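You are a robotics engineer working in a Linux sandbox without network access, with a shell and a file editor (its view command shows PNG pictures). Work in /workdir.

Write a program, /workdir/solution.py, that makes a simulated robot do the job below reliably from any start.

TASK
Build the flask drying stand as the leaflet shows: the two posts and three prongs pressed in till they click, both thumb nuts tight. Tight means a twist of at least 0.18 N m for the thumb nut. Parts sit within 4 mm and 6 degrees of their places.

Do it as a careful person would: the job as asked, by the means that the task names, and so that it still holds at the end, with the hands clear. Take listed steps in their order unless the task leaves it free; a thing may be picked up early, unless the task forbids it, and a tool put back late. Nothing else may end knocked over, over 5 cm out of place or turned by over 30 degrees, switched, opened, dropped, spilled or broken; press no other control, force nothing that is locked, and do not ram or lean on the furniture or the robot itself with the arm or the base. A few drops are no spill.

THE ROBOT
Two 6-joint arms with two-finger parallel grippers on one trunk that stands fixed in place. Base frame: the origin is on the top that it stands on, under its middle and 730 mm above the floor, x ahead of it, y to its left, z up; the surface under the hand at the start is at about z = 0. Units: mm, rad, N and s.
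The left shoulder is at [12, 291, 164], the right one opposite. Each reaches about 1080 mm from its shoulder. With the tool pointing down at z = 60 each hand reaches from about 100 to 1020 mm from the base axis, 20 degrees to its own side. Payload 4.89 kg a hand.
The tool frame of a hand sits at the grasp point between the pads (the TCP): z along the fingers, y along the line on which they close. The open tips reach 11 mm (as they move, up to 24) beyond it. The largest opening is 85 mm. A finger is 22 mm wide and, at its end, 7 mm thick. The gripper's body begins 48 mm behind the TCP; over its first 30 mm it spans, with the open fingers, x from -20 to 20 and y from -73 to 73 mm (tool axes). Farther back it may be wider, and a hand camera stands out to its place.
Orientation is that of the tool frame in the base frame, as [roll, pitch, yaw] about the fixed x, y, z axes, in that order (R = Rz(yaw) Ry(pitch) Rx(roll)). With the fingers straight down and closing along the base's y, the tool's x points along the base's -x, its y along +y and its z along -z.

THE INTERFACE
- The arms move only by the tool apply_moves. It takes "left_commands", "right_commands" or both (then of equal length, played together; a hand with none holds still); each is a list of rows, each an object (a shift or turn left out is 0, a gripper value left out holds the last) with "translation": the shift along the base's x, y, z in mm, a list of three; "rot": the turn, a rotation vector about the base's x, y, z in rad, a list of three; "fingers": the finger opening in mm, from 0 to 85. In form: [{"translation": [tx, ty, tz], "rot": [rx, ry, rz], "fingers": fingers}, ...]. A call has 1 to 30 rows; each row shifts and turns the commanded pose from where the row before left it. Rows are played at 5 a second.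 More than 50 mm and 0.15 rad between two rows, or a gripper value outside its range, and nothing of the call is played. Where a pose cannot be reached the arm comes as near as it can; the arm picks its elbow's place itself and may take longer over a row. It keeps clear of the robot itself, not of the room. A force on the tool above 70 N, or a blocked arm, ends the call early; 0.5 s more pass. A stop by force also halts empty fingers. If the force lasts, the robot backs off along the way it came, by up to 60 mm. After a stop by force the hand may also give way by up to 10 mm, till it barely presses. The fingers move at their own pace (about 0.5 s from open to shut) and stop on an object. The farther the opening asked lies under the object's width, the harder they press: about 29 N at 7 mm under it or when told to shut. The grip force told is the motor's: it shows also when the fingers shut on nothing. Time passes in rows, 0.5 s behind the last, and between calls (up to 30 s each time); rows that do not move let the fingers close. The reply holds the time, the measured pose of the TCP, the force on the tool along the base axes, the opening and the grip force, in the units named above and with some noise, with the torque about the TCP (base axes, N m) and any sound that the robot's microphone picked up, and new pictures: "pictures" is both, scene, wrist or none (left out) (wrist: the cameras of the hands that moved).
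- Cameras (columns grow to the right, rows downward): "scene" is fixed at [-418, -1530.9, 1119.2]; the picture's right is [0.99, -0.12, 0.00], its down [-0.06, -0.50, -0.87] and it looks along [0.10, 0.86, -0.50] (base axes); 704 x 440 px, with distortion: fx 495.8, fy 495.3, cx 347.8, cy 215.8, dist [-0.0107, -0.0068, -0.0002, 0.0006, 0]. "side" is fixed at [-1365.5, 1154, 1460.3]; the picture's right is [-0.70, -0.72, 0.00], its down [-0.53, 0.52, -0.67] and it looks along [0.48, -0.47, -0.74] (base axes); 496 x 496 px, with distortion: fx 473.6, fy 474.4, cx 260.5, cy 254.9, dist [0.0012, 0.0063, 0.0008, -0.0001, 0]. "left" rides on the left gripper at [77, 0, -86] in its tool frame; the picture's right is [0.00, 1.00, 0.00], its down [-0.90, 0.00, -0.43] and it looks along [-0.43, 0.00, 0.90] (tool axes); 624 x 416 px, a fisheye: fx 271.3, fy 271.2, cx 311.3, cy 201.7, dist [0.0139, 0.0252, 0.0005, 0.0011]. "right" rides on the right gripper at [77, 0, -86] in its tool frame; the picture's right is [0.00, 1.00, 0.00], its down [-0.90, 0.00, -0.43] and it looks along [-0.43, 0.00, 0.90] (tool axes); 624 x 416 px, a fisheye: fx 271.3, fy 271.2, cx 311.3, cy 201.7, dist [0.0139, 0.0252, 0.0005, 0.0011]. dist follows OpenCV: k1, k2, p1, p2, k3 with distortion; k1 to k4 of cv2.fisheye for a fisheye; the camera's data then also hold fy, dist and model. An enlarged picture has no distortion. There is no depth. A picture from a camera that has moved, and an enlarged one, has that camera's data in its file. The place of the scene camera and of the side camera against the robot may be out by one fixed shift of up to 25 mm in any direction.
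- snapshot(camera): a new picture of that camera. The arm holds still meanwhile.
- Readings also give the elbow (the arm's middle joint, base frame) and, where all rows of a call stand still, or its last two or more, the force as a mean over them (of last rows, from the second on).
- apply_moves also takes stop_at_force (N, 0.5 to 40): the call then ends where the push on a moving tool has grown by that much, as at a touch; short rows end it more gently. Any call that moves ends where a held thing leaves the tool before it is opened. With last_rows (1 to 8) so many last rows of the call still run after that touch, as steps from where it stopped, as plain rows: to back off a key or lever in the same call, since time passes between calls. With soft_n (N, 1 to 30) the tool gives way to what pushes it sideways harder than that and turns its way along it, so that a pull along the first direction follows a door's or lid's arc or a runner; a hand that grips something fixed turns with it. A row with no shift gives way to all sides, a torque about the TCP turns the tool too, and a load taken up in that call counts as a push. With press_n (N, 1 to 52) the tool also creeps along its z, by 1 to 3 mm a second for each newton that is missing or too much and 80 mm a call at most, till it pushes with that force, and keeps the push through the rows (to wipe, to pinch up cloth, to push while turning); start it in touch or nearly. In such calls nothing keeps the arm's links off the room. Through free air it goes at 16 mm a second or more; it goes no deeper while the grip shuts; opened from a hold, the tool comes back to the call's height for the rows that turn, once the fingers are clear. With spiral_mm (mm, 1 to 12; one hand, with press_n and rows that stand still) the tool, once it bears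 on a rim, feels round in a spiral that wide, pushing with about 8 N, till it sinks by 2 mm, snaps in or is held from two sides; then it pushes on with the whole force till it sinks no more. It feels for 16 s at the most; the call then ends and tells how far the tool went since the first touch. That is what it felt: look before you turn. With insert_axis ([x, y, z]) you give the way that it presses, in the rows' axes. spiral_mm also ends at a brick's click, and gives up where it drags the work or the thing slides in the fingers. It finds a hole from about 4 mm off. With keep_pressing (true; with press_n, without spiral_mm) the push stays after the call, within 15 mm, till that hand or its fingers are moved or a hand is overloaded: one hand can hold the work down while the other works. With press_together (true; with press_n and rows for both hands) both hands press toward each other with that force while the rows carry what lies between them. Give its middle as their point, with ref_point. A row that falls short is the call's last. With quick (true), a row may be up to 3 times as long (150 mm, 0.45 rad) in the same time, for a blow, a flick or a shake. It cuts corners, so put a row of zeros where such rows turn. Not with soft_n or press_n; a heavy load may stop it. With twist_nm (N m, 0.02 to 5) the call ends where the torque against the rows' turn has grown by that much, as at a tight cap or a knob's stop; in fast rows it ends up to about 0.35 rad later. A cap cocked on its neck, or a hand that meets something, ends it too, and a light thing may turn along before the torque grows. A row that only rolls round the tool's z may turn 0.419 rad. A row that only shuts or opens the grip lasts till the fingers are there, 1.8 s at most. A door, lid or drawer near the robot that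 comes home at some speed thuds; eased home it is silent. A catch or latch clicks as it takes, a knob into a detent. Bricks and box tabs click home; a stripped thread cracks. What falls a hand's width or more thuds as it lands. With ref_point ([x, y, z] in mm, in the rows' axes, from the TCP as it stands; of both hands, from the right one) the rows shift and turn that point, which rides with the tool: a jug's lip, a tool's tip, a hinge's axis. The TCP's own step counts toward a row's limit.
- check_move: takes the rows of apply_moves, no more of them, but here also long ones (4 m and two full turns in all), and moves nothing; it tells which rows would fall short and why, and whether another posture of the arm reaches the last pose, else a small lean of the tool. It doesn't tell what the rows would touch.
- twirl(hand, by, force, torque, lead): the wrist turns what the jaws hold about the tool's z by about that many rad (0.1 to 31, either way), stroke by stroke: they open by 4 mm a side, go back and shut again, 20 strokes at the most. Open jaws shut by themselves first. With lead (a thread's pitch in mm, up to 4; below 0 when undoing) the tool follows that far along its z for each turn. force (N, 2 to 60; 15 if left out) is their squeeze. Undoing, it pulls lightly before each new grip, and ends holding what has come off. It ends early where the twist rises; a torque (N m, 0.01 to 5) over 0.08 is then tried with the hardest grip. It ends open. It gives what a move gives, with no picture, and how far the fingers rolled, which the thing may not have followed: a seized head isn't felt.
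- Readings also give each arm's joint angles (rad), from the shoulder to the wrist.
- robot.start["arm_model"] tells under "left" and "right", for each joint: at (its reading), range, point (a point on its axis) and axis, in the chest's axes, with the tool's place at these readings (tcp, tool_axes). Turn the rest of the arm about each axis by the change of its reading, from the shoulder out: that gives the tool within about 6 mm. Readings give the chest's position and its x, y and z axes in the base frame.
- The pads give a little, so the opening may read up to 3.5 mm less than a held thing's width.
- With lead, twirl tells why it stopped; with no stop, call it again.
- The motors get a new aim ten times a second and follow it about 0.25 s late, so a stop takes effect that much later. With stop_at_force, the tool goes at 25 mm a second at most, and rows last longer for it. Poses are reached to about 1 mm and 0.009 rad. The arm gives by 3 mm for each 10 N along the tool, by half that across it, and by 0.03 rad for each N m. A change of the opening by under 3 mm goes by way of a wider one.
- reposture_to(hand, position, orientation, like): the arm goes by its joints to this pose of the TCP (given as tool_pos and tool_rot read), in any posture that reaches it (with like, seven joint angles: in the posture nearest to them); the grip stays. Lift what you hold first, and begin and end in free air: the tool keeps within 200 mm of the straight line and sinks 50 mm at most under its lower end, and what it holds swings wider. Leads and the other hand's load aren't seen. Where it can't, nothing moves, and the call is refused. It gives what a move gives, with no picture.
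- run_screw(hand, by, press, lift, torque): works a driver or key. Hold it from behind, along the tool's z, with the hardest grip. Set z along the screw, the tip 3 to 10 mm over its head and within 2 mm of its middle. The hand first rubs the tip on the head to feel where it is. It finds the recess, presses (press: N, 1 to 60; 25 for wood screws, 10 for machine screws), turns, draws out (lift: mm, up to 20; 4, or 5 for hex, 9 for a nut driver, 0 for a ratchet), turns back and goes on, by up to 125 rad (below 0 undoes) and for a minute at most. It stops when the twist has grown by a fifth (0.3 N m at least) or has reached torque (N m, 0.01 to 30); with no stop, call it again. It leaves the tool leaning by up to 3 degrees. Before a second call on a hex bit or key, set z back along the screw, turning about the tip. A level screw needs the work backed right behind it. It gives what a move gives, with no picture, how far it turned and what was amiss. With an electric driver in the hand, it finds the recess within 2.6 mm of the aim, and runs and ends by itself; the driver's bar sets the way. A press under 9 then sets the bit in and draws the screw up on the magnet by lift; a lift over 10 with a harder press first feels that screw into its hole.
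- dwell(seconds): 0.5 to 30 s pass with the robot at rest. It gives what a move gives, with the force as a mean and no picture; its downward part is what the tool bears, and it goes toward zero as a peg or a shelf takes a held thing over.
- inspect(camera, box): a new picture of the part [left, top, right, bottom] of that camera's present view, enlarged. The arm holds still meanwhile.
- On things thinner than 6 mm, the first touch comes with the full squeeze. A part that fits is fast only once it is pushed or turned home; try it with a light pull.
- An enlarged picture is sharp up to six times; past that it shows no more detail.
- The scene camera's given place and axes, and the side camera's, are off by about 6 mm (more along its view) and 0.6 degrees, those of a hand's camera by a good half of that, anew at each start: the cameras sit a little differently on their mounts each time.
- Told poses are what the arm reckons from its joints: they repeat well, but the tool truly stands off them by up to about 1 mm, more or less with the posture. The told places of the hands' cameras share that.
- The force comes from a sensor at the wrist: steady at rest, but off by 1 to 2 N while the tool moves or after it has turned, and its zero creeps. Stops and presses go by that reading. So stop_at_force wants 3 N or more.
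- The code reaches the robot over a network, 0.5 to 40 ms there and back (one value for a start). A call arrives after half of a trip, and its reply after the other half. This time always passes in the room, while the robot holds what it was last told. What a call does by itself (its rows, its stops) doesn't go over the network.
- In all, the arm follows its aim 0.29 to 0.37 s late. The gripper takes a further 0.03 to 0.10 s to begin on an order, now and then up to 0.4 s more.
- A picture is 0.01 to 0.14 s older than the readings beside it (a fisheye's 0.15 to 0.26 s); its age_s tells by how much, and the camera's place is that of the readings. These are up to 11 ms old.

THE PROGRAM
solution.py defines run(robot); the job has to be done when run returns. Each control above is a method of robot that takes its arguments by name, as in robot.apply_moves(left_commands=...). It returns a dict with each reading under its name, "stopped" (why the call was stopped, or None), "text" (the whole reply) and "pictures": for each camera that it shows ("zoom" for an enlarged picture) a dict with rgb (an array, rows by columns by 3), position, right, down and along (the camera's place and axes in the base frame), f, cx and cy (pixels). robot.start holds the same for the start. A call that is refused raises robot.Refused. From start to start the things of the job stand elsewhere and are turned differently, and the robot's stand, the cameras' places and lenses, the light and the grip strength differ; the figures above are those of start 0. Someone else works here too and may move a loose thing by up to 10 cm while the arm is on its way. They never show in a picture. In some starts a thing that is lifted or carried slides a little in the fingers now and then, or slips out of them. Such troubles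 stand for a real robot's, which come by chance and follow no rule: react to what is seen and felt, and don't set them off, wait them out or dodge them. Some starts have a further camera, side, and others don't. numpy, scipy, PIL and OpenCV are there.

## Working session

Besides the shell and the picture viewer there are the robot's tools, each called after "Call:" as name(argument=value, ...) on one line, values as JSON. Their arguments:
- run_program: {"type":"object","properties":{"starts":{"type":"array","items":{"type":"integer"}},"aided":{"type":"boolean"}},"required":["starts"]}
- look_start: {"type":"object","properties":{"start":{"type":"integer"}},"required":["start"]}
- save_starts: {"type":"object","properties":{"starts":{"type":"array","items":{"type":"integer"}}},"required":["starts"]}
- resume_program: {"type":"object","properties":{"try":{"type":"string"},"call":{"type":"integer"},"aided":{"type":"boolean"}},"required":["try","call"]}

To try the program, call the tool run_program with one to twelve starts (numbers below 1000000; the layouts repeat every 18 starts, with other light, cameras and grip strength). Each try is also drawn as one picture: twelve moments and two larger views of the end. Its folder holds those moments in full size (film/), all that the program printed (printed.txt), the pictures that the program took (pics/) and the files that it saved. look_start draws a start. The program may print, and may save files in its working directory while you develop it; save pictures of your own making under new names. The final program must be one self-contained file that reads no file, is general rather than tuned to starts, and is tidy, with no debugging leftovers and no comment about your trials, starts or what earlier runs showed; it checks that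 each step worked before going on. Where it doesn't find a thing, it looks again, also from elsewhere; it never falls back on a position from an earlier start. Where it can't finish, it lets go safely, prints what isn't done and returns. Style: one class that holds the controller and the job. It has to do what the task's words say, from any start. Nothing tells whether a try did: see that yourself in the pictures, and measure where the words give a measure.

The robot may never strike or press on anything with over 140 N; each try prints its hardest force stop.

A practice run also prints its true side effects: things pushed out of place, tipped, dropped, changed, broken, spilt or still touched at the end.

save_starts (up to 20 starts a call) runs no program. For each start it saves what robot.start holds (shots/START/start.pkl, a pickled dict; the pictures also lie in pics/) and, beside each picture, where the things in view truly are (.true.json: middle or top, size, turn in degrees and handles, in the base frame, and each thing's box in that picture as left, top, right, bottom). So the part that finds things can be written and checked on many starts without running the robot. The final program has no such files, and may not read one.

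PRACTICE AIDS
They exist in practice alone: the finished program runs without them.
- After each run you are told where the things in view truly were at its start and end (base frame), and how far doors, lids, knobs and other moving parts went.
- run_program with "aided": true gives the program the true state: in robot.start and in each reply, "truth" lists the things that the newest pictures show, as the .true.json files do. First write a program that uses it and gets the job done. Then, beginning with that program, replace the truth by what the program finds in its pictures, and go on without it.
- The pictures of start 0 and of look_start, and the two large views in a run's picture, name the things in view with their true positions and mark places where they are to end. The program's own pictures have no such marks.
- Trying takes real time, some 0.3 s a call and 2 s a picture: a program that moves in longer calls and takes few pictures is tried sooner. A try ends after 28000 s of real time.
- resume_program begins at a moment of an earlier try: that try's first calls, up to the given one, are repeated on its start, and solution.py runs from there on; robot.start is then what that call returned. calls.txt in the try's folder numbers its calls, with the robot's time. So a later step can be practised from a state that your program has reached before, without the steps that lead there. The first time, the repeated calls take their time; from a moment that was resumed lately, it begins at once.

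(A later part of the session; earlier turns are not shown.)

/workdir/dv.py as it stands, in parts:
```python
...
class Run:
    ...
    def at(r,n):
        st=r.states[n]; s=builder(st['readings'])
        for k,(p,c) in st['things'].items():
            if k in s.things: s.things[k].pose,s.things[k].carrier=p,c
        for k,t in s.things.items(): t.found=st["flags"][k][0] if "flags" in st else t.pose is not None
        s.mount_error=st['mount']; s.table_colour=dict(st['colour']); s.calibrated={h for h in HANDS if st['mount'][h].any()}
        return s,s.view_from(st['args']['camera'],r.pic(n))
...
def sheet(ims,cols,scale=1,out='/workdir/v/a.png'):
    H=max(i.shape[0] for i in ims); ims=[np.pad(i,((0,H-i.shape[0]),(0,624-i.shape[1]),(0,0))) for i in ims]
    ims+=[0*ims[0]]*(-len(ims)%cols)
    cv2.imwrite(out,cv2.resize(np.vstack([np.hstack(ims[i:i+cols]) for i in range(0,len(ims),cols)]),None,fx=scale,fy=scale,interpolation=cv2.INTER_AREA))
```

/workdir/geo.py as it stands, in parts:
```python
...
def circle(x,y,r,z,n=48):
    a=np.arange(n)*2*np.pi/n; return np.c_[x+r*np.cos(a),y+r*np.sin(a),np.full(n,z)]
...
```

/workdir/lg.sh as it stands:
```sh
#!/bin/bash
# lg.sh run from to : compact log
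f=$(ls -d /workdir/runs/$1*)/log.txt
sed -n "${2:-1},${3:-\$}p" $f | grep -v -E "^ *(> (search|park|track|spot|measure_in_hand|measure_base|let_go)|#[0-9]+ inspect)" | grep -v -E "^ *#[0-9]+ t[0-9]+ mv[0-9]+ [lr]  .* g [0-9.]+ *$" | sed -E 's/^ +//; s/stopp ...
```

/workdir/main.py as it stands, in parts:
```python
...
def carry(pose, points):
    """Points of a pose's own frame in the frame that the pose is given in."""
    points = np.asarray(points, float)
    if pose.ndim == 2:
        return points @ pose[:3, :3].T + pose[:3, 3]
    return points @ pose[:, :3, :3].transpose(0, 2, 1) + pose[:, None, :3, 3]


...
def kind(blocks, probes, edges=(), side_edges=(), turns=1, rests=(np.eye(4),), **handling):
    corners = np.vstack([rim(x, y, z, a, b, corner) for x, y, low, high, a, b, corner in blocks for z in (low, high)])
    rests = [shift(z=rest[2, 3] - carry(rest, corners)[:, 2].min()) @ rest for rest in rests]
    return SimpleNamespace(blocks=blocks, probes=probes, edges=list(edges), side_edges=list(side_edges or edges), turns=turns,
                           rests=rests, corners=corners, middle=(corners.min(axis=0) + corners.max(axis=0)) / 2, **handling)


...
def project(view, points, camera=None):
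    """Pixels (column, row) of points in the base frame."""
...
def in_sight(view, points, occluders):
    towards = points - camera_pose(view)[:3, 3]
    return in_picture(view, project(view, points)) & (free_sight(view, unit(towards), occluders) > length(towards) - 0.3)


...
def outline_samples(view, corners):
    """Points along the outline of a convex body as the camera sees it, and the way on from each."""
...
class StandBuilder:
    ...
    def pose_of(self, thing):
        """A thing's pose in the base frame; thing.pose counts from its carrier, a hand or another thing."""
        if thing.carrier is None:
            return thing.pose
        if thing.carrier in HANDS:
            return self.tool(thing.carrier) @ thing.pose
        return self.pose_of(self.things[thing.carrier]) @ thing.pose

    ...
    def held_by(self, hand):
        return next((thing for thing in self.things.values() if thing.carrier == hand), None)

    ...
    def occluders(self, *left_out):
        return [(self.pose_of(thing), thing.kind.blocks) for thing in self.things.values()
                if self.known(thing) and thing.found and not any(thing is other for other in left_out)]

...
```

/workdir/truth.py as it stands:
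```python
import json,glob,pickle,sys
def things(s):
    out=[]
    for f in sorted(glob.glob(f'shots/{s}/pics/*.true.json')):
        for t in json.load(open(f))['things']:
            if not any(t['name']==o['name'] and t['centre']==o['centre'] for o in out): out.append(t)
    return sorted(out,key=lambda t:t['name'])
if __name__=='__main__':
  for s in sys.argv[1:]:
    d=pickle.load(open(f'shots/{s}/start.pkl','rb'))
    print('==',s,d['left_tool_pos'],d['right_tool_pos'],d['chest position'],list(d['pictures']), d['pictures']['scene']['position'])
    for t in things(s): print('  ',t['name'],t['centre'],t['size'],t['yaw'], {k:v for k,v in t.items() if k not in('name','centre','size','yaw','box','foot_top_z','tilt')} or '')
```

```bash
cd /workdir && grep -n -E "HEARD|push_home|install|twist_home" runs/018_start10/log.txt | sed -E 's/ +/ /g' | cut -c1-200 | head -70
```

```text
117:> install grid
171:> install cup
236:> install post 1
305: #143 t233 mv5 r {'press_n': 12} [404.6, 223.5, 134.5] F [-4.8, -1.0, 12.3] Tz -0.08 g 14.0 HEARD snap
315:> install post 2
363: #173 t278 mv19 r {'stop_at_force': 4.5} [390.5, 23.3, 133.1] F [0.2, 0.1, -2.3] Tz -0.02 g 14.0 STOP stopped in row 19 (right hand): the force on the tool changed by as much as was asked; the com
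374:> install shelf
434:> install nut 1
545: #275 t489 mv5 l [404.5, 224.1, 188.1] F [-1.5, 0.5, 1.8] Tz 0.01 g 38.2 HEARD pop
548: > push_home nut 1
554: #283 t500 mv7 l {'stop_at_force': 4.5} [404.5, 224.0, 200.6] F [-0.7, -0.5, 1.1] Tz -0.01 g 0.0 STOP stopped in row 7 (left hand): the force on the tool changed by as much as was asked; the comma
565:> install nut 2
597:< install False
599:> install nut 2
656:< install False
658:> install nut 2
714:< install False
716:> install nut 2
774:< install False
776:> install nut 2
832:< install False
834:> install nut 2
903: #448 t732 mv4 l {'stop_at_force': 4.5} [391.3, 24.2, 191.2] F [-0.4, -1.4, -0.3] Tz 0.01 g 27.3 STOP stopped in row 4 (left hand): the force on the tool changed by as much as was asked; the comma
934: #478 t830 mv13 l {'twist_nm': 0.15} [390.9, 24.3, 188.8] F [3.2, -1.9, -1.9] Tz -0.37 g 26.9 STOP stopped in row 10 (left hand): the torque grew by the amount asked; the commanded pose is now the
941: > push_home nut 2
958:> install prong 1
1025: #520 t892 mv12 l {'stop_at_force': 4.5} [323.0, 224.9, 149.7] F [-1.5, -1.4, -1.2] Tz 0.03 g 13.3 STOP stopped in row 12 (left hand): the force on the tool changed by as much as was asked; the c
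1036:> install prong 2
1104: #554 t942 mv5 l {'press_n': 10, 'spiral_mm': 4} [318.5, 159.0, 150.9] F [1.5, 1.1, 1.7] Tz -0.04 g 13.7 STOP stopped in row 5 (left hand): it sank and bears again, or is held from two sides; the
1114:> install prong 3
1185: #591 t995 mv11 l {'stop_at_force': 4.5} [313.9, 94.8, 150.0] F [2.1, 1.3, -1.4] Tz -0.02 g 13.3 STOP stopped in row 11 (left hand): the force on the tool changed by as much as was asked; the com
1196:< EXC install RuntimeError('the prong 3 does not show on its seat')
1197:> install prong 3
1230: #617 t1041 mv2 l [311.4, 93.7, 171.4] F [0.1, -0.1, 0.2] Tz -0.01 g 13.7 HEARD pop
1232:< EXC install RuntimeError('the prong 3 did not go home')
1233:> install prong 3
1266:< EXC install RuntimeError('the base is not where it was seen')
1267:> install prong 3
1354:< EXC install RuntimeError('the base is nowhere to be seen')
1355:> install prong 3
1441:< EXC install RuntimeError('the base is nowhere to be seen')
1442:> install prong 3
1528:< EXC install RuntimeError('the base is nowhere to be seen')
```

```bash
cd /workdir && W=170 ./lg.sh 018_start10 536 660; echo ......; W=170 ./lg.sh 018_start10 930 957;  W=170 ./lg.sh 018_start10 1020 1035; W=190 ./lg.sh 018_start10 1095 1113
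```

```text
#266 t465 mv13 l {'twist_nm': 0.15} [404.2, 223.6, 188.2] F [6.1, -6.4, -4.4] Tz -0.06 g 28.1 
#268 t471 mv13 l {'twist_nm': 0.15} [404.2, 223.7, 188.7] F [6.1, -5.2, -5.3] Tz -0.04 g 28.1 
#270 t477 mv13 l {'twist_nm': 0.15} [404.0, 224.1, 188.2] F [2.7, -3.8, -2.7] Tz -0.15 g 27.3 STOP the torque grew by the amount asked; the commanded pose is now the meas
#275 t489 mv5 l [404.5, 224.1, 188.1] F [-1.5, 0.5, 1.8] Tz 0.01 g 38.2 HEARD pop
> push_home nut 1
#283 t500 mv7 l {'stop_at_force': 4.5} [404.5, 224.0, 200.6] F [-0.7, -0.5, 1.1] Tz -0.01 g 0.0 STOP touch
#284 t502 mv5 l {'press_n': 12} [404.7, 223.9, 200.4] F [-2.9, 0.6, 13.2] Tz -0.02 g 0.0 
> sits nut 1 left
#288 snapshot left 
fit base q 0.89 seen 0.30 moved [-0.1 0.6 0.03] [-0. -0. 3.] 
fit nut 1 q 0.78 seen 1.00 moved [0.16 -0.49 0.34] [6. 1. -0.] 
> install nut 2
> pick nut 2
plan nut 2 None 0.4s
< pick False
> shift_aside nut 2
> pick nut 2
plan nut 2 ('left', array([197., -406., 29.]), 'tilt 15', 'cost 4.7') 0.5s
#294 snapshot left 
fit nut 2 q 0.71 seen 1.00 moved [-3.16 1.78 0.04] [0. 0. 1.] 
< track True at [194.3 -403.8 9. ] yaw 0.1 tilt 0.0 | TRUE d [1.3 0.2 0. ] yaw -15.0 tilt 0 
#297 snapshot left 
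fit nut 2 q 0.70 seen 1.00 moved [-0.99 -0.24 0.08] [0. 0. -0.] 
< track True at [193.3 -404. 9.1] yaw -0.0 tilt 0.0 | TRUE d [0.3 -0. 0.1] yaw -15.0 tilt 0 
> grasp nut 2 left
#300 t522 mv8 l {'stop_at_force': 7} [193.0, -404.3, 29.3] F [-0.6, -0.2, 0.4] Tz 0.0 g 46.4 
#306 t537 mv29 l {'stop_at_force': 4.5} [300.0, -90.7, 29.2] F [0.0, 0.5, 0.3] Tz 0.02 g 26.9 STOP touch
< install False
> install nut 2
> pick nut 2
plan nut 2 ('left', array([300., -90., 27.]), 'tilt 0', 'cost 0.2') 1.3s
#312 snapshot left 
fit nut 2 q 0.76 seen 1.00 moved [0.36 0.12 0.01] [-0. -0. 0.] 
< track True at [300.4 -89.9 9. ] yaw 0.0 tilt 0.0 | TRUE d [0.4 0.1 0. ] yaw -15.0 tilt 0 
#315 snapshot left 
fit nut 2 q 0.73 seen 1.00 moved [-0.54 -0.27 0.09] [-0. -0. -12.] 
< track True at [299.8 -90.2 9.1] yaw -0.7 tilt 0.0 | TRUE d [-0.2 -0.2 0.1] yaw -15.0 tilt 0 
> grasp nut 2 left
#319 t555 mv8 l {'stop_at_force': 7} [299.5, -89.7, 26.7] F [0.6, -0.5, -0.8] Tz 0.02 g 46.4 
> bring nut 2 left
#324 snapshot left 
fit nut 2 q 0.41 seen 0.60 moved [-0.14 0.19 -0.27] [3. 2. -0.] 
fit nut 2 q 0.41 seen 0.62 moved [0.78 -1.6 3.68] [-19. -10. -0.] 
fit nut 2 q 0.00 seen 0.73 moved [0. 0. 0.] [0. 0. 0.] 
fit nut 2 q 0.04 seen 0.86 moved [-0.28 0.56 -0.48] [7. 3. 0.] 
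fit nut 2 q 0.09 seen 1.00 moved [0.13 -0.24 0.12] [-3. -1. -0.] 
fit nut 2 q 0.47 seen 0.62 moved [-0.11 0.17 -0.67] [2. 1. 0.] 
fit nut 2 q 0.39 seen 0.58 moved [-0.06 0.06 -0.03] [1. 1. 0.] 
fit nut 2 q 0.54 seen 0.62 moved [-0.17 0.25 -1. ] [2. 1. 0.] 
fit nut 2 q 0.41 seen 0.57 moved [0.09 -0.19 0.3 ] [-3. -1. 0.] 
fit nut 2 q 0.55 seen 0.63 moved [-0.14 0.18 -0.87] [1. 1. 0.] 
fit nut 2 q 0.67 seen 0.56 moved [0.49 -0.89 0.56] [-2. -1. 0.] 
< measure_in_hand True at [392.3 24.8 217.4] yaw 26.5 tilt 17.2 | TRUE d [1.3 -1.2 0.4] yaw 11.0 tilt 2 inhand [1.08 0.04 25.68] pitch -16.9
#326 snapshot left 
#329 snapshot left 
fit base q 0.84 seen 0.54 moved [-0.76 0.34 0.34] [1. -1. 0.] 
< track True at [352.2 127.6 26.8] yaw -93.4 tilt 0.1 | TRUE d [0.2 0.6 0.8] yaw -94.0 tilt 0 
< bring False
> shift_aside nut 2
#334 t577 mv29 l {'stop_at_force': 4.5} [296.4, -84.8, 27.3] F [0.4, -0.8, 1.0] Tz 0.01 g 27.3 STOP touch
< install False
> install nut 2
> pick nut 2
plan nut 2 ('left', array([300., -90., 27.]), 'tilt 0', 'cost 0.2') 1.2s
......
#474 t818 mv13 l {'twist_nm': 0.15} [391.0, 24.2, 188.9] F [2.5, -2.4, 0.0] Tz -0.01 g 27.7 
#476 t824 mv13 l {'twist_nm': 0.15} [391.0, 24.2, 189.1] F [2.4, -2.0, -1.9] Tz -0.02 g 28.1 
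#478 t830 mv13 l {'twist_nm': 0.15} [390.9, 24.3, 188.8] F [3.2, -1.9, -1.9] Tz -0.37 g 26.9 STOP the torque grew by the amount asked; the commanded pose is now the measu
> push_home nut 2
#490 t851 mv7 l {'stop_at_force': 4.5} [390.8, 24.6, 200.4] F [-1.1, 0.6, 3.7] Tz 0.02 g 0.0 
#491 t853 mv5 l {'press_n': 12} [391.0, 24.5, 200.2] F [-2.1, 1.7, 12.4] Tz 0.02 g 0.0 
> sits nut 2 left
#495 snapshot left 
fit base q 0.87 seen 0.46 moved [0.18 -0.12 0.05] [1. -0. -2.] 
fit nut 2 q 0.76 seen 1.00 moved [-0.32 0.06 -0. ] [-3. -2. -1.] 
fit base q 0.95 seen 0.27 moved [0.6 0.35 -0.14] [-0. -0. -4.] 
< track True at [353.6 127.1 26.6] yaw -93.7 tilt 0.2 | TRUE d [1.6 0.1 0.6] yaw -94.0 tilt 0 
> insert prong 1 left
#520 t892 mv12 l {'stop_at_force': 4.5} [323.0, 224.9, 149.7] F [-1.5, -1.4, -1.2] Tz 0.03 g 13.3 STOP touch
#521 t893 mv5 l {'press_n': 10} [323.2, 224.4, 149.7] F [-5.1, -2.6, 8.3] Tz 0.0 g 13.3 
> sits prong 1 left
#525 snapshot left 
fit base q 0.96 seen 0.27 moved [-1.66 0.1 0.04] [0. -0. 5.] 
fit prong 1 q 1.00 seen 1.00 moved [1.04 -0.91 3.51] [-4. 5. -2.] 
fit prong 2 q 0.11 seen 0.65 moved [-0.57 1.12 0.76] [6. 3. -0.] 
< measure_in_hand True at [318.9 159.2 116.7] yaw 56.3 tilt 0.0 | TRUE d [-0.1 0.2 0.7] yaw 56.0 tilt 1 inhand [-1.68 0.11 123.95] pitch 0.8
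> insert prong 2 left
#552 t939 mv12 l {'stop_at_force': 4.5} [317.2, 159.1, 161.4] F [-0.1, 0.4, 0.2] Tz -0.01 g 13.7 STOP touch
#553 t941 mv5 l {'press_n': 10} [317.6, 159.7, 152.5] F [0.2, 1.2, 0.2] Tz 0.0 g 13.7 
#554 t942 mv5 l {'press_n': 10, 'spiral_mm': 4} [318.5, 159.0, 150.9] F [1.5, 1.1, 1.7] Tz -0.04 g 13.7 STOP it sank and bears again, or is held from two sides; the commanded pose is now th 
#555 t944 mv2 l {'stop_at_force': 4.5} [318.5, 159.0, 150.9] F [-0.1, -0.4, 0.5] Tz 0.01 g 13.7 STOP touch
#556 t945 mv5 l {'press_n': 10} [318.8, 158.9, 150.9] F [-2.8, 0.0, 8.2] Tz -0.01 g 13.7 
> sits prong 2 left
#560 snapshot left 
fit prong 2 q 0.87 seen 1.00 moved [0.29 -0.81 1.66] [-13. -6. -0.] 
```

```bash
cd /workdir && grep -n -E "> install|EXC" runs/018_start4/log.txt | head -30; W=170 ./lg.sh 018_start4 110 290
```

```text
108:> install grid
181: < EXC insert RuntimeError('the grid did not go home')
182:< EXC install RuntimeError('the grid did not go home')
183:> install grid
234:  < EXC measure_base RuntimeError('the base is not where it was seen')
235: < EXC bring RuntimeError('the base is not where it was seen')
236:< EXC install RuntimeError('the base is not where it was seen')
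237:> install grid
307: < EXC insert RuntimeError('the grid did not go home')
308:< EXC install RuntimeError('the grid did not go home')
309:> install grid
360: < EXC insert RuntimeError('the grid did not go home')
361:< EXC install RuntimeError('the grid did not go home')
362:> install grid
416: < EXC insert RuntimeError('the grid did not go home')
417:< EXC install RuntimeError('the grid did not go home')
418:> install grid
468: < EXC insert RuntimeError('the grid did not go home')
469:< EXC install RuntimeError('the grid did not go home')
472: < EXC shift_aside RuntimeError('found no way to handle the grid')
473:< EXC stand_back RuntimeError('found no way to handle the grid')
476: < EXC shift_aside RuntimeError('found no way to handle the grid')
477:< EXC stand_back RuntimeError('found no way to handle the grid')
480: < EXC shift_aside RuntimeError('found no way to handle the grid')
481:< EXC stand_back RuntimeError('found no way to handle the grid')
484: < EXC shift_aside RuntimeError('found no way to handle the grid')
485:< EXC stand_back RuntimeError('found no way to handle the grid')
488: < EXC shift_aside RuntimeError('found no way to handle the grid')
489:< EXC stand_back RuntimeError('found no way to handle the grid')
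492: < EXC shift_aside RuntimeError('found no way to handle the grid')
plan grid ('right', array([200., 284., 23.]), 'tilt 0', 'cost 1.1') 0.2s
#59 snapshot right 
fit grid q 1.00 seen 0.99 moved [1.12 -0.67 0.19] [-0. 0. -0.] 
< track True at [143.3 299.5 5.3] yaw 164.6 tilt 0.1 | TRUE d [0.3 0.5 0.3] yaw 165.0 tilt 0 
#62 snapshot right 
fit grid q 0.92 seen 0.68 moved [-0.8 -0.42 0.33] [-0. -0. -1.] 
< track True at [142.5 299.1 5.7] yaw 164.6 tilt 0.1 | TRUE d [-0.5 0.1 0.7] yaw 165.0 tilt 0 
> grasp grid right
#64 t92 mv8 r {'stop_at_force': 7} [200.1, 283.6, 23.8] F [-0.1, -0.3, 0.0] Tz 0.0 g 73.9 
> bring grid right
#69 snapshot right 
fit grid q 0.29 seen 0.64 moved [-0.12 -0.49 -0.03] [-1. 0. 0.] 
fit grid q 0.29 seen 0.65 moved [-0.14 -1.12 -0.6 ] [-19. 4. -0.] 
fit grid q 0.12 seen 0.68 moved [-0.57 -2.14 0.83] [-28. 7. 0.] 
fit grid q 0.14 seen 0.67 moved [0.46 1.83 2.42] [20. -5. -0.] 
fit grid q 0.07 seen 0.67 moved [0.48 1.98 1.3 ] [22. -5. -0.] 
fit grid q 0.30 seen 0.65 moved [0.03 -0.01 -0.5 ] [-4. 1. 0.] 
fit grid q 0.28 seen 0.63 moved [0.13 0.3 0.01] [-11. 3. -0.] 
fit grid q 0.31 seen 0.65 moved [0.01 -0.21 -1.19] [-3. 1. 0.] 
fit grid q 0.22 seen 0.63 moved [0.07 0.26 0.41] [-11. 3. 0.] 
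fit grid q 0.47 seen 0.80 moved [-0.66 -3.45 -7.07] [-69. 17. -0.] 
fit grid q 0.22 seen 0.62 moved [-0.11 -0.67 0.24] [-5. 1. -0.] 
< measure_in_hand True at [256.2 8.9 213.2] yaw 76.1 tilt 0.1 | TRUE d [8.2 13.9 39.2] yaw 81.0 tilt 40 inhand [59.78 -0.01 23.23] pitch -0.1
#71 snapshot right 
fit base q 0.94 seen 0.59 moved [0.05 -0.16 0.24] [1. 0. 0.] 
< track True at [229.4 46. 26.3] yaw 76.1 tilt 0.0 | TRUE d [0.4 -0. 0.3] yaw 76.0 tilt 0 
#78 snapshot right 
fit grid q 0.22 seen 0.64 moved [-0.09 -0.67 -2.81] [-10. 2. -0.] 
fit grid q 0.20 seen 0.64 moved [-0.24 -1.07 0.61] [-21. 5. -1.] 
fit grid q 0.08 seen 0.67 moved [-0.17 -0.78 0.01] [-6. 1. -0.] 
fit grid q 0.16 seen 0.68 moved [0.02 -0.05 0.06] [1. -0. -0.] 
fit grid q 0.01 seen 0.32 moved [0.15 0.61 -0.08] [8. -2. 0.] 
fit grid q 0.35 seen 0.64 moved [-0.16 -0.34 -1.51] [-20. 5. 1.] 
fit grid q 0.16 seen 0.63 moved [0.16 0.7 -1.52] [-1. 0. 0.] 
fit grid q 0.31 seen 0.64 moved [0.3 1.11 3.01] [32. -8. -1.] 
fit grid q 0.21 seen 0.63 moved [-0.13 -0.65 1.58] [-27. 7. -0.] 
fit grid q 0.22 seen 0.66 moved [0.08 0.21 1.47] [6. -2. 0.] 
fit grid q 0.15 seen 0.62 moved [-0.28 -0.99 1.71] [-14. 4. -0.] 
< measure_in_hand False at [257.7 8.6 56.6] yaw 75.7 tilt 0.6 | TRUE d [3.7 9.6 6.6] yaw 76.0 tilt 7 inhand [59.78 -0.01 23.23] pitch -0.1
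> insert grid right
#81 t116 mv13 r {'stop_at_force': 4.5} [243.2, -46.6, 64.0] F [0.0, 0.4, 1.0] Tz 0.0 g 56.1 STOP touch
#82 t117 mv5 r {'press_n': 6} [243.3, -46.4, 64.0] F [-1.1, -0.7, 5.7] Tz 0.01 g 56.1 
#83 t134 mv5 r {'press_n': 8, 'spiral_mm': 4} [243.1, -46.8, 63.9] F [2.4, -1.7, 7.7] Tz -0.06 g 56.1 the right tool went since the first touch: [-0.2, -0.4, -0.2]
#84 t135 mv10 r {'stop_at_force': 4.5} [242.8, -46.9, 63.5] F [-0.7, -0.1, 0.9] Tz 0.01 g 56.1 STOP touch
#85 t137 mv5 r {'press_n': 6} [241.6, -47.0, 63.2] F [-1.3, -0.8, 5.1] Tz 0.01 g 56.1 
< EXC insert RuntimeError('the grid did not go home')
< EXC install RuntimeError('the grid did not go home')
> install grid
> bring grid right
#88 snapshot right 
fit grid q 0.45 seen 0.64 moved [0.21 -0.48 0.45] [17. -5. -2.] 
fit grid q 0.46 seen 0.64 moved [0.18 -0.7 7.17] [23. -7. -1.] 
fit grid q 0.10 seen 0.67 moved [0.24 1.06 -0.39] [13. -3. 0.] 
fit grid q 0.18 seen 0.68 moved [-0.36 -1.42 -0.1 ] [-15. 4. -0.] 
fit grid q 0.04 seen 0.68 moved [-0.26 -1.24 -0.64] [-14. 3. -0.] 
fit grid q 0.22 seen 0.64 moved [0.45 1.44 4.28] [48. -12. -0.] 
fit grid q 0.47 seen 0.64 moved [0.13 -0.99 -5.45] [-66. 16. -1.] 
fit grid q 0.16 seen 0.65 moved [-0.18 -0.7 -0.39] [-9. 2. -0.] 
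fit grid q 0.22 seen 0.63 moved [-0.01 -0.37 -0.08] [-16. 4. 0.] 
fit grid q 0.14 seen 0.72 moved [-0.14 -0.64 -1.58] [-8. 2. -0.] 
fit grid q 0.24 seen 0.62 moved [-0.14 -0.63 1.13] [-12. 3. 0.] 
< measure_in_hand True at [255.8 10.8 213.6] yaw 75.8 tilt 0.1 | TRUE d [2.8 9.8 -0.4] yaw 76.0 tilt 4 inhand [59.78 -0.01 23.23] pitch -0.1
#90 snapshot right 
fit base q 0.06 seen 0.57 moved [0.02 1.03 -0.01] [-0. -0. -3.] 
cand base (25,) [(0.45, 228.0, 65.0), (0.37, 244.0, 58.0), (0.33, 218.0, 42.0)]
< spot False at [229.4 46. 26.3] yaw 76.1 tilt 0.0 | TRUE d [-12.6 -20. 0.3] yaw 79.0 tilt 0 
cand base (130,) [(0.57, 193.0, 31.0), (0.53, 177.0, 79.0), (0.52, 172.0, 22.0)]
< spot False at [229.4 46. 26.3] yaw 76.1 tilt 0.0 | TRUE d [-12.6 -20. 0.3] yaw 79.0 tilt 0 
< track False at [229.4 46. 26.3] yaw 76.1 tilt 0.0 | TRUE d [-12.6 -20. 0.3] yaw 79.0 tilt 0 
#94 snapshot right 
fit base q 0.06 seen 0.45 moved [0.04 0.14 -0. ] [0. 0. -2.] 
cand base (25,) [(0.15, 243.0, 65.0), (0.1, 234.0, 33.0), (0.09, 252.0, 30.0)]
< spot False at [229.4 46. 26.3] yaw 76.1 tilt 0.0 | TRUE d [-12.6 -20. 0.3] yaw 79.0 tilt 0 
cand base (130,) [(0.52, 281.0, -20.0), (0.51, 298.0, 41.0), (0.48, 309.0, 19.0)]
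< spot False at [229.4 46. 26.3] yaw 76.1 tilt 0.0 | TRUE d [-12.6 -20. 0.3] yaw 79.0 tilt 0 
< track False at [229.4 46. 26.3] yaw 76.1 tilt 0.0 | TRUE d [-12.6 -20. 0.3] yaw 79.0 tilt 0 
#98 snapshot right 
#101 snapshot right 
> lose base
< EXC measure_base RuntimeError('the base is not where it was seen')
< EXC bring RuntimeError('the base is not where it was seen')
< EXC install RuntimeError('the base is not where it was seen')
> install grid
#104 snapshot right 
cand base (None,) [(0.51, -57.0, 35.0), (0.5, -73.0, 11.0), (0.48, -81.0, 27.0)]
< spot False at [229.4 46. 26. ] yaw 76.1 tilt 0.0 | TRUE d [-12.6 -20. 0. ] yaw 79.0 tilt 0 
#106 snapshot right 
cand base (None,) [(0.49, 778.0, -383.0), (0.45, 27.0, 381.0), (0.42, -45.0, 413.0)]
< spot False at [229.4 46. 26. ] yaw 76.1 tilt 0.0 | TRUE d [-12.6 -20. 0. ] yaw 79.0 tilt 0 
#108 snapshot right 
cand base (None,) [(0.51, -10.0, -320.0), (0.47, -13.0, -346.0), (0.46, 362.0, 441.0)]
< spot False at [229.4 46. 26. ] yaw 76.1 tilt 0.0 | TRUE d [-12.6 -20. 0. ] yaw 79.0 tilt 0 
#110 snapshot right 
cand base (None,) [(0.94, 244.0, 70.0), (0.75, 270.0, 88.0), (0.73, 296.0, 59.0)]
fit base q 0.88 seen 0.65 moved [-1.86 -2.65 0.3 ] [2. 0. -42.] 
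< spot True at [242.5 67. 26.3] yaw 79.2 tilt 0.1 | TRUE d [0.5 1. 0.3] yaw 79.0 tilt 0 
> bring grid right
#113 snapshot right 
fit grid q 0.35 seen 0.64 moved [-0.27 0.81 0.62] [-4. 2. -3.] 
fit grid q 0.39 seen 0.64 moved [-0.09 1.32 6.86] [-8. 3. -1.] 
fit grid q 0.10 seen 0.67 moved [-0.11 -0.62 -0.39] [-7. 1. 0.] 
fit grid q 0.12 seen 0.68 moved [0.28 1.59 -0.5 ] [18. -3. 0.] 
fit grid q 0.01 seen 0.68 moved [0.11 0.47 -0.37] [5. -1. 0.] 
fit grid q 0.20 seen 0.64 moved [0.1 -0.52 3.54] [-28. 5. 1.] 
fit grid q 0.40 seen 0.64 moved [-0.19 1.65 -5.58] [77. -13. -3.] 
fit grid q 0.15 seen 0.65 moved [0.12 0.51 0.15] [6. -1. -0.] 
fit grid q 0.18 seen 0.64 moved [0.43 1.33 -6.72] [65. -12. 1.] 
fit grid q 0.16 seen 0.71 moved [0.12 0.72 -1.47] [10. -2. -0.] 
fit grid q 0.31 seen 0.62 moved [0.46 1.6 -0.83] [-42. 8. 1.] 
< measure_in_hand True at [273. 30.2 213.2] yaw -100.4 tilt 0.2 | TRUE d [-1. -9.8 -0.8] yaw -100.0 tilt 4 inhand [59.78 -0.01 23.23] pitch -0.1
#115 snapshot right 
fit base q 0.96 seen 0.33 moved [0.11 -0.28 -0.09] [0. 0. -1.] 
< track True at [242.6 66.8 26.2] yaw 79.2 tilt 0.1 | TRUE d [0.6 0.8 0.2] yaw 79.0 tilt 0 
#119 snapshot right 
fit grid q 0.32 seen 0.64 moved [0. 0.83 0.91] [-5. 1. -1.] 
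fit grid q 0.34 seen 0.64 moved [0.05 0.95 7.09] [-31. 6. -0.] 
fit grid q 0.10 seen 0.67 moved [-0.02 -0.19 -0.99] [-4. 1. 0.] 
fit grid q 0.11 seen 0.68 moved [0.33 1.77 -0.26] [20. -4. 0.] 
```

```bash
cd /workdir && grep -n -E "> install|EXC" runs/018_start9/log.txt | head -24 | cut -c1-150
```

```text
129:> install grid
184:> install cup
240:> install post 1
303:< EXC install RuntimeError('a move ended early: it fell short')
305:> install post 1
332: < EXC insert RuntimeError('the post 1 did not go home')
333:< EXC install RuntimeError('the post 1 did not go home')
334:> install post 1
369:> install post 2
425:> install shelf
466:  < EXC measure_base RuntimeError('the base is not where it was seen')
467: < EXC bring RuntimeError('the base is not where it was seen')
468:< EXC install RuntimeError('the base is not where it was seen')
469:> install shelf
530:> install nut 1
579: < EXC shift_aside RuntimeError('found no way to handle the nut 1')
580:< EXC install RuntimeError('found no way to handle the nut 1')
581:> install nut 1
585: < EXC shift_aside RuntimeError('found no way to handle the nut 1')
586:< EXC install RuntimeError('found no way to handle the nut 1')
587:> install nut 1
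591: < EXC shift_aside RuntimeError('found no way to handle the nut 1')
592:< EXC install RuntimeError('found no way to handle the nut 1')
593:> install nut 1
```

```bash
cd /workdir && W=170 ./lg.sh 018_start9 129 184 | grep -v "^fit"; W=170 ./lg.sh 018_start9 240 368 | grep -v "^fit"; W=170 ./lg.sh 018_start9 425 582 | grep -v "^fit [sn]"
```

```text
> install grid
> pick grid
plan grid ('right', array([269., 403., 23.]), 'tilt 0', 'cost 1.2') 0.1s
#71 snapshot right 
< track True at [283.8 428.2 5.5] yaw 60.7 tilt 0.0 | TRUE d [-0.2 0.2 0.5] yaw -119.0 tilt 0 
#74 snapshot right 
< track True at [283.6 427.9 5.7] yaw 60.7 tilt 0.0 | TRUE d [-0.4 -0.1 0.7] yaw -119.0 tilt 0 
> grasp grid right
#77 t130 mv8 r {'stop_at_force': 7} [269.4, 402.2, 22.7] F [-1.2, -0.3, -0.3] Tz 0.03 g 74.0 
> bring grid right
#83 snapshot right 
< measure_in_hand True at [313.7 187.9 211.6] yaw 67.9 tilt 0.2 | TRUE d [-0.3 -0.1 -0.4] yaw -112.0 tilt 0 inhand [-29.71 0.06 23.51] pitch -0.2
< track True at [336.3 146.8 26. ] yaw -112.1 tilt 0.1 | TRUE d [0.3 -0.2 0. ] yaw -112.0 tilt 0 
#86 snapshot right 
< measure_in_hand True at [313.8 188.1 57.4] yaw 67.9 tilt 0.3 | TRUE d [-0.2 0.1 0.4] yaw -112.0 tilt 0 inhand [-29.5 0.37 23.21] pitch -0.3
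> insert grid right
#88 t146 mv13 r {'stop_at_force': 4.5} [303.3, 160.8, 47.0] F [0.1, -0.3, 1.1] Tz -0.04 g 56.0 STOP touch
#89 t148 mv5 r {'press_n': 6} [303.4, 160.8, 47.0] F [0.4, 0.3, 2.4] Tz -0.03 g 56.0 
> sits grid right
#93 snapshot right 
> install cup
> install post 1
> pick post 1
plan post 1 ('right', array([308., -90., 115.]), 'tilt 0', 'cost 0.4') 0.3s
#126 snapshot right 
cand holder (25,) [(0.83, 340.0, -190.0), (0.21, 356.0, -188.0), (0.19, 317.0, -199.0)]
< spot True at [342. -190.9 9.7] yaw -71.4 tilt 0.0 | TRUE d [0. 0.1 0.7] yaw -71.0 tilt 0 
< track True at [342. -190.9 9.7] yaw -71.4 tilt 0.0 | TRUE d [0. 0.1 0.7] yaw -71.0 tilt 0 
< track True at [309.9 -96. 78.3] yaw -71.4 tilt 0.0 | TRUE d [-0.1 -0. 0.3] yaw -71.0 tilt 0 
#132 snapshot right 
< track True at [310. -96.2 78.4] yaw -71.3 tilt 0.0 | TRUE d [-0. -0.2 0.4] yaw -71.0 tilt 0 
> grasp post 1 right
#136 t212 mv19 r {'stop_at_force': 7} [309.7, -96.4, 116.2] F [0.6, 0.1, 0.1] Tz -0.01 g 32.4 
> bring post 1 right
#141 snapshot right 
< measure_in_hand True at [415.7 223.4 281. ] yaw -112.3 tilt 0.4 | TRUE d [-0.3 -0.6 1. ] yaw -112.0 tilt 0 inhand [-0.69 0.07 110.49] pitch 0.3
< track True at [336.1 146.5 26.4] yaw -112.1 tilt 0.1 | TRUE d [0.1 -0.5 0.4] yaw -112.0 tilt 0 
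#145 snapshot right 
< measure_in_hand True at [415.1 221.8 137. ] yaw -112.1 tilt 0.2 | TRUE d [0.1 -0.2 1. ] yaw -112.0 tilt 0 inhand [-0.53 0.21 110.48] pitch 0.2
< track True at [336.3 146.2 26.3] yaw -112.0 tilt 0.1 | TRUE d [0.3 -0.8 0.3] yaw -112.0 tilt 0 
> insert post 1 right
#148 t230 mv19 r {'stop_at_force': 4.5} [415.4, 222.1, 135.4] F [0.1, -0.4, -2.3] Tz -0.01 g 14.0 STOP touch
#149 t232 mv5 r {'press_n': 12} [415.3, 222.1, 135.4] F [1.0, -3.3, 11.2] Tz -0.03 g 14.0 
#152 t237 dwell r {'seconds': 0.5} [414.7, 221.7, 197.8] F [-0.2, -0.8, -0.4] Tz -0.01 g 32.0 
#153 t238 dwell r {'seconds': 0.5} [414.7, 221.7, 197.8] F [-0.1, -0.5, -0.4] Tz -0.01 g 32.0 
< EXC install RuntimeError('a move ended early: it fell short')
> install post 1
> pick post 1
plan post 1 ('right', array([416., 222., 134.]), 'tilt 0', 'cost 0.3') 0.4s
#157 snapshot right 
< track True at [415.2 222.6 97.2] yaw -112.1 tilt 0.1 | TRUE d [0.2 0.6 0.2] yaw -112.0 tilt 0 
#160 snapshot right 
< track True at [415.2 222.2 97.3] yaw -112.2 tilt 0.1 | TRUE d [0.2 0.2 0.3] yaw -112.0 tilt 0 
> grasp post 1 right
#163 t250 mv19 r {'stop_at_force': 7} [415.1, 222.1, 135.4] F [-0.5, -0.7, -0.1] Tz 0.0 g 32.0 
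> insert post 1 right
#165 t252 mv2 r {'stop_at_force': 4.5} [415.2, 222.0, 135.6] F [0.0, -0.1, 0.7] Tz 0.01 g 14.0 STOP touch
#166 t254 mv5 r {'press_n': 12} [415.3, 222.1, 135.5] F [-1.6, -2.4, 12.2] Tz 0.04 g 14.0 
#167 t258 mv5 r {'press_n': 12, 'spiral_mm': 4} [415.1, 221.6, 135.4] F [-0.1, 0.9, 2.0] Tz -0.01 g 14.0 STOP it sank and bears again, or is held from two sides; the comm
#168 t259 mv2 r {'stop_at_force': 4.5} [415.2, 221.8, 135.5] F [0.9, 0.3, 0.8] Tz 0.0 g 14.0 STOP touch
#169 t261 mv5 r {'press_n': 12} [415.3, 221.9, 135.5] F [-1.3, -2.1, 12.9] Tz -0.03 g 14.0 
#170 t262 mv4 r [415.2, 221.7, 169.9] F [0.4, -0.6, -1.0] Tz -0.02 g 14.0 HEARD pop
< EXC insert RuntimeError('the post 1 did not go home')
< EXC install RuntimeError('the post 1 did not go home')
> install post 1
> bring post 1 right
#172 snapshot right 
< measure_in_hand True at [415.2 220.7 281.6] yaw -112.2 tilt 0.2 | TRUE d [0.2 -0.3 0.6] yaw -112.0 tilt 0 inhand [-0.49 0.02 110.39] pitch -0.0
< track True at [336.4 146.8 26.5] yaw -112.0 tilt 0.1 | TRUE d [0.4 -0.2 0.5] yaw -112.0 tilt 0 
#176 snapshot right 
< measure_in_hand True at [415.7 222.3 137. ] yaw -112.2 tilt 0.1 | TRUE d [-0.3 0.3 -0. ] yaw -112.0 tilt 0 inhand [-0.05 0.03 111.12] pitch -0.2
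< track True at [336.2 145.8 26.4] yaw -112.1 tilt 0.1 | TRUE d [0.2 -1.2 0.4] yaw -112.0 tilt 0 
> insert post 1 right
#179 t275 mv19 r {'stop_at_force': 4.5} [415.5, 221.4, 135.4] F [1.2, 2.5, -1.6] Tz -0.02 g 14.0 STOP touch
#180 t276 mv5 r {'press_n': 12} [415.6, 221.3, 135.4] F [-1.5, 1.6, 12.2] Tz -0.04 g 14.0 
> sits post 1 right
#184 snapshot right 
> install shelf
> pick shelf
plan shelf ('right', array([86., 219., 22.]), 'tilt 0', 'cost 0.5') 0.1s
#218 snapshot right 
< track True at [85.2 219.8 5. ] yaw 86.0 tilt 0.0 | TRUE d [0.2 -0.2 0. ] yaw -94.0 tilt 0 
#221 snapshot right 
< track True at [85.1 219.8 5. ] yaw 85.9 tilt 0.0 | TRUE d [0.1 -0.2 -0. ] yaw -94.0 tilt 0 
> grasp shelf right
#224 t339 mv8 r {'stop_at_force': 7} [86.2, 220.2, 22.2] F [0.0, 0.4, 0.7] Tz 0.0 g 74.0 
> bring shelf right
#229 snapshot right 
< measure_in_hand True at [377.1 130.6 214. ] yaw 68.8 tilt 21.7 | TRUE d [0.1 -0.4 -0. ] yaw -111.0 tilt 22 inhand [2.58 0.04 22.46] pitch -22.2
> lose base
< EXC measure_base RuntimeError('the base is not where it was seen')
< EXC bring RuntimeError('the base is not where it was seen')
< EXC install RuntimeError('the base is not where it was seen')
> install shelf
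#232 snapshot right 
cand base (None,) [(0.26, 154.0, 457.0), (0.26, 115.0, -389.0), (0.25, 179.0, -316.0)]
< spot False at [336. 146. 26.2] yaw -112.1 tilt 0.1 | TRUE d [-1. -1. 0.2] yaw -113.0 tilt 0 
#234 snapshot right 
cand base (None,) [(0.3, 567.0, -45.0), (0.29, 542.0, -26.0), (0.28, 546.0, -44.0)]
< spot False at [336. 146. 26.2] yaw -112.1 tilt 0.1 | TRUE d [-1. -1. 0.2] yaw -113.0 tilt 0 
#236 snapshot right 
cand base (None,) [(0.35, -37.0, 31.0), (0.32, -36.0, 13.0), (0.29, -55.0, 36.0)]
< spot False at [336. 146. 26.2] yaw -112.1 tilt 0.1 | TRUE d [-1. -1. 0.2] yaw -113.0 tilt 0 
#239 snapshot right 
cand base (None,) [(0.9, 337.0, 148.0), (0.65, 352.0, 139.0), (0.59, 317.0, 147.0)]
fit base q 0.77 seen 0.53 moved [0.23 -1.16 0. ] [-0. 1. -2.] 
< spot True at [337. 146.8 26. ] yaw -112.6 tilt 0.0 | TRUE d [0. -0.2 0. ] yaw -113.0 tilt 0 
> bring shelf right
#242 snapshot right 
< measure_in_hand True at [374.7 118.2 213.2] yaw 67.7 tilt 0.5 | TRUE d [-0.3 0.2 0.2] yaw -112.0 tilt 1 inhand [2.81 -0.11 22.44] pitch -22.2
#244 snapshot right 
#247 snapshot right 
fit base q 0.80 seen 0.28 moved [0.24 0. -0.29] [-0. -0. -0.] 
< track True at [337.3 146.9 25.7] yaw -112.6 tilt 0.0 | TRUE d [0.3 -0.1 -0.3] yaw -113.0 tilt 0 
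#253 snapshot right 
< measure_in_hand True at [379.5 130.2 186.5] yaw 67.7 tilt 0.2 | TRUE d [0.5 0.2 -0.5] yaw -112.0 tilt 0 inhand [2.47 -0.08 22.71] pitch -22.2
> insert shelf right
#255 t397 mv16 r {'stop_at_force': 4.5} [376.8, 123.9, 170.9] F [-0.2, -0.4, 1.1] Tz 0.0 g 56.0 STOP touch
#256 t398 mv5 r {'press_n': 6, 'insert_axis': [0, 0, -1]} [376.8, 124.0, 170.8] F [-0.5, -0.8, 4.8] Tz 0.0 g 56.0 
> sits shelf right
#260 snapshot right 
fit base q 0.82 seen 0.26 moved [-0.24 -0.2 0.07] [0. -0. -9.] 
> install nut 1
> pick nut 1
plan nut 1 ('left', array([121., -224., 27.]), 'tilt 0', 'cost 0.6') 0.9s
#268 snapshot left 
< track True at [121.3 -224.6 9. ] yaw -0.4 tilt 0.0 | TRUE d [0.3 -0.6 0. ] yaw 55.0 tilt 0 
#271 snapshot left 
< track True at [121.1 -224.2 9. ] yaw -0.1 tilt 0.0 | TRUE d [0.1 -0.2 -0. ] yaw 55.0 tilt 0 
> grasp nut 1 left
#274 t437 mv8 l {'stop_at_force': 7} [120.9, -224.1, 26.2] F [0.1, -0.2, -0.1] Tz 0.0 g 46.4 
> bring nut 1 left
#279 snapshot left 
< measure_in_hand True at [418.4 221.5 217.8] yaw 126.9 tilt 17.3 | TRUE d [1.4 0.5 1.8] yaw -178.0 tilt 2 inhand [1.12 -0.01 24.49] pitch -17.2
fit base q 0.75 seen 0.30 moved [0.59 0.04 0.02] [-0. 0. 12.] 
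< track True at [337.6 146.7 25.8] yaw -112.5 tilt 0.0 | TRUE d [0.6 -0.3 -0.2] yaw -113.0 tilt 0 
< bring False
> shift_aside nut 1
< EXC shift_aside RuntimeError('found no way to handle the nut 1')
< EXC install RuntimeError('found no way to handle the nut 1')
> install nut 1
> bring nut 1 left
```

```bash
cd /workdir && cat > h1.py <<'E'
# h1.py run:n ... : draw held thing's model at its prior pose
from dv import *
ims=[]
for a in sys.argv[1:]:
    k,n=a.split(':'); R=Run(k); s,v=R.at(int(n)); t=s.held_by(v.hand)
    im=np.clip(v.image*150,0,255).astype(np.uint8)[:,:,::-1].copy()
    im2=cv2.resize(im[170:330,192:432],None,fx=2.6,fy=2.6,interpolation=cv2.INTER_CUBIC)
    for c,_ in t.kind.side_edges:
        sp=outline_samples(v,carry(s.pose_of(t),c))[0]; seen=in_sight(v,sp,s.occluders(t))
        for u,ok in zip((project(v,sp)+.5-[192,170])*2.6-.5,seen):
            cv2.circle(im2,(int(u[0]*16),int(u[1]*16)),16,(255,0,255) if ok else (0,255,255),-1,cv2.LINE_AA,4)
    ims.append(im2)
sheet(ims,2)
E
python3 h1.py 018_start10:324 018_start9:279 018_start10:576 018_start10:586; sed -n 290,304p runs/018_start9/log.txt | cut -c1-200;  grep -A8 "> grasp shelf" runs/018_start9/log.txt | cut -c1-200
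```

```text
  < measure_in_hand True at [415.1 221.8 137. ] yaw -112.1 tilt 0.2 | TRUE d [ 0.1 -0.2  1. ] yaw -112.0 tilt 0 inhand [ -0.53   0.21 110.48] pitch 0.2
  > track base
   fit base q 0.88 seen 0.42 moved [ 0.25 -0.32 -0.08] [-1. -0.  0.] 
  < track True at [336.3 146.2  26.3] yaw -112.0 tilt 0.1 | TRUE d [ 0.3 -0.8  0.3] yaw -112.0 tilt 0 
  #146 t225 mv3 r  [416.2, 221.5, 169.2] F [1.1, -0.6, -0.3] Tz 0.05 g 14.0  
  #147 t226 mv3 r  [415.1, 221.7, 169.1] F [0.6, -0.5, -0.4] Tz 0.05 g 14.0  
 > insert post 1 right
  #148 t230 mv19 r {'stop_at_force': 4.5} [415.4, 222.1, 135.4] F [0.1, -0.4, -2.3] Tz -0.01 g 14.0 STOP stopped in row 19 (right hand): the force on the tool changed by as much as was asked; the comm
  #149 t232 mv5 r {'press_n': 12} [415.3, 222.1, 135.4] F [1.0, -3.3, 11.2] Tz -0.03 g 14.0  
 #150 t234 mv2 r  [415.4, 222.1, 135.4] F [-0.2, -0.5, -0.1] Tz -0.02 g 32.0  
 #151 t236 mv6 r  [414.7, 221.7, 197.9] F [0.1, -0.7, -0.3] Tz -0.01 g 32.0  
 #152 t237 dwell r {'seconds': 0.5} [414.7, 221.7, 197.8] F [-0.2, -0.8, -0.4] Tz -0.01 g 32.0  
 #153 t238 dwell r {'seconds': 0.5} [414.7, 221.7, 197.8] F [-0.1, -0.5, -0.4] Tz -0.01 g 32.0  
< EXC install RuntimeError('a move ended early: it fell short')
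#154 t239 mv1 r  [414.6, 221.9, 231.9] F [-0.7, 0.1, 0.2] Tz -0.03 g 32.0  
  > grasp shelf right
   #222 t336 mv3 r  [84.5, 220.1, 52.2] F [-0.3, 4.7, -1.8] Tz -0.31 g 74.0  
   #223 t337 mv3 r  [85.3, 220.3, 52.1] F [-0.9, 4.4, -2.3] Tz -0.31 g 74.0  
   #224 t339 mv8 r {'stop_at_force': 7} [86.2, 220.2, 22.2] F [0.0, 0.4, 0.7] Tz 0.0 g 74.0  
   #225 t341 mv2 r  [86.2, 220.4, 23.0] F [-0.2, 0.8, 1.3] Tz -0.01 g 56.0  
   #226 t342 mv3 r  [85.8, 219.7, 50.5] F [0.6, 0.8, -4.5] Tz -0.01 g 56.0  
   #227 t344 mv6 r  [86.1, 219.7, 235.0] F [0.4, 0.3, -0.9] Tz -0.01 g 56.0  
 > bring shelf right
  #228 t346 mv9 r  [377.6, 131.0, 231.8] F [-5.0, 3.9, 0.5] Tz 0.64 g 56.0  
```

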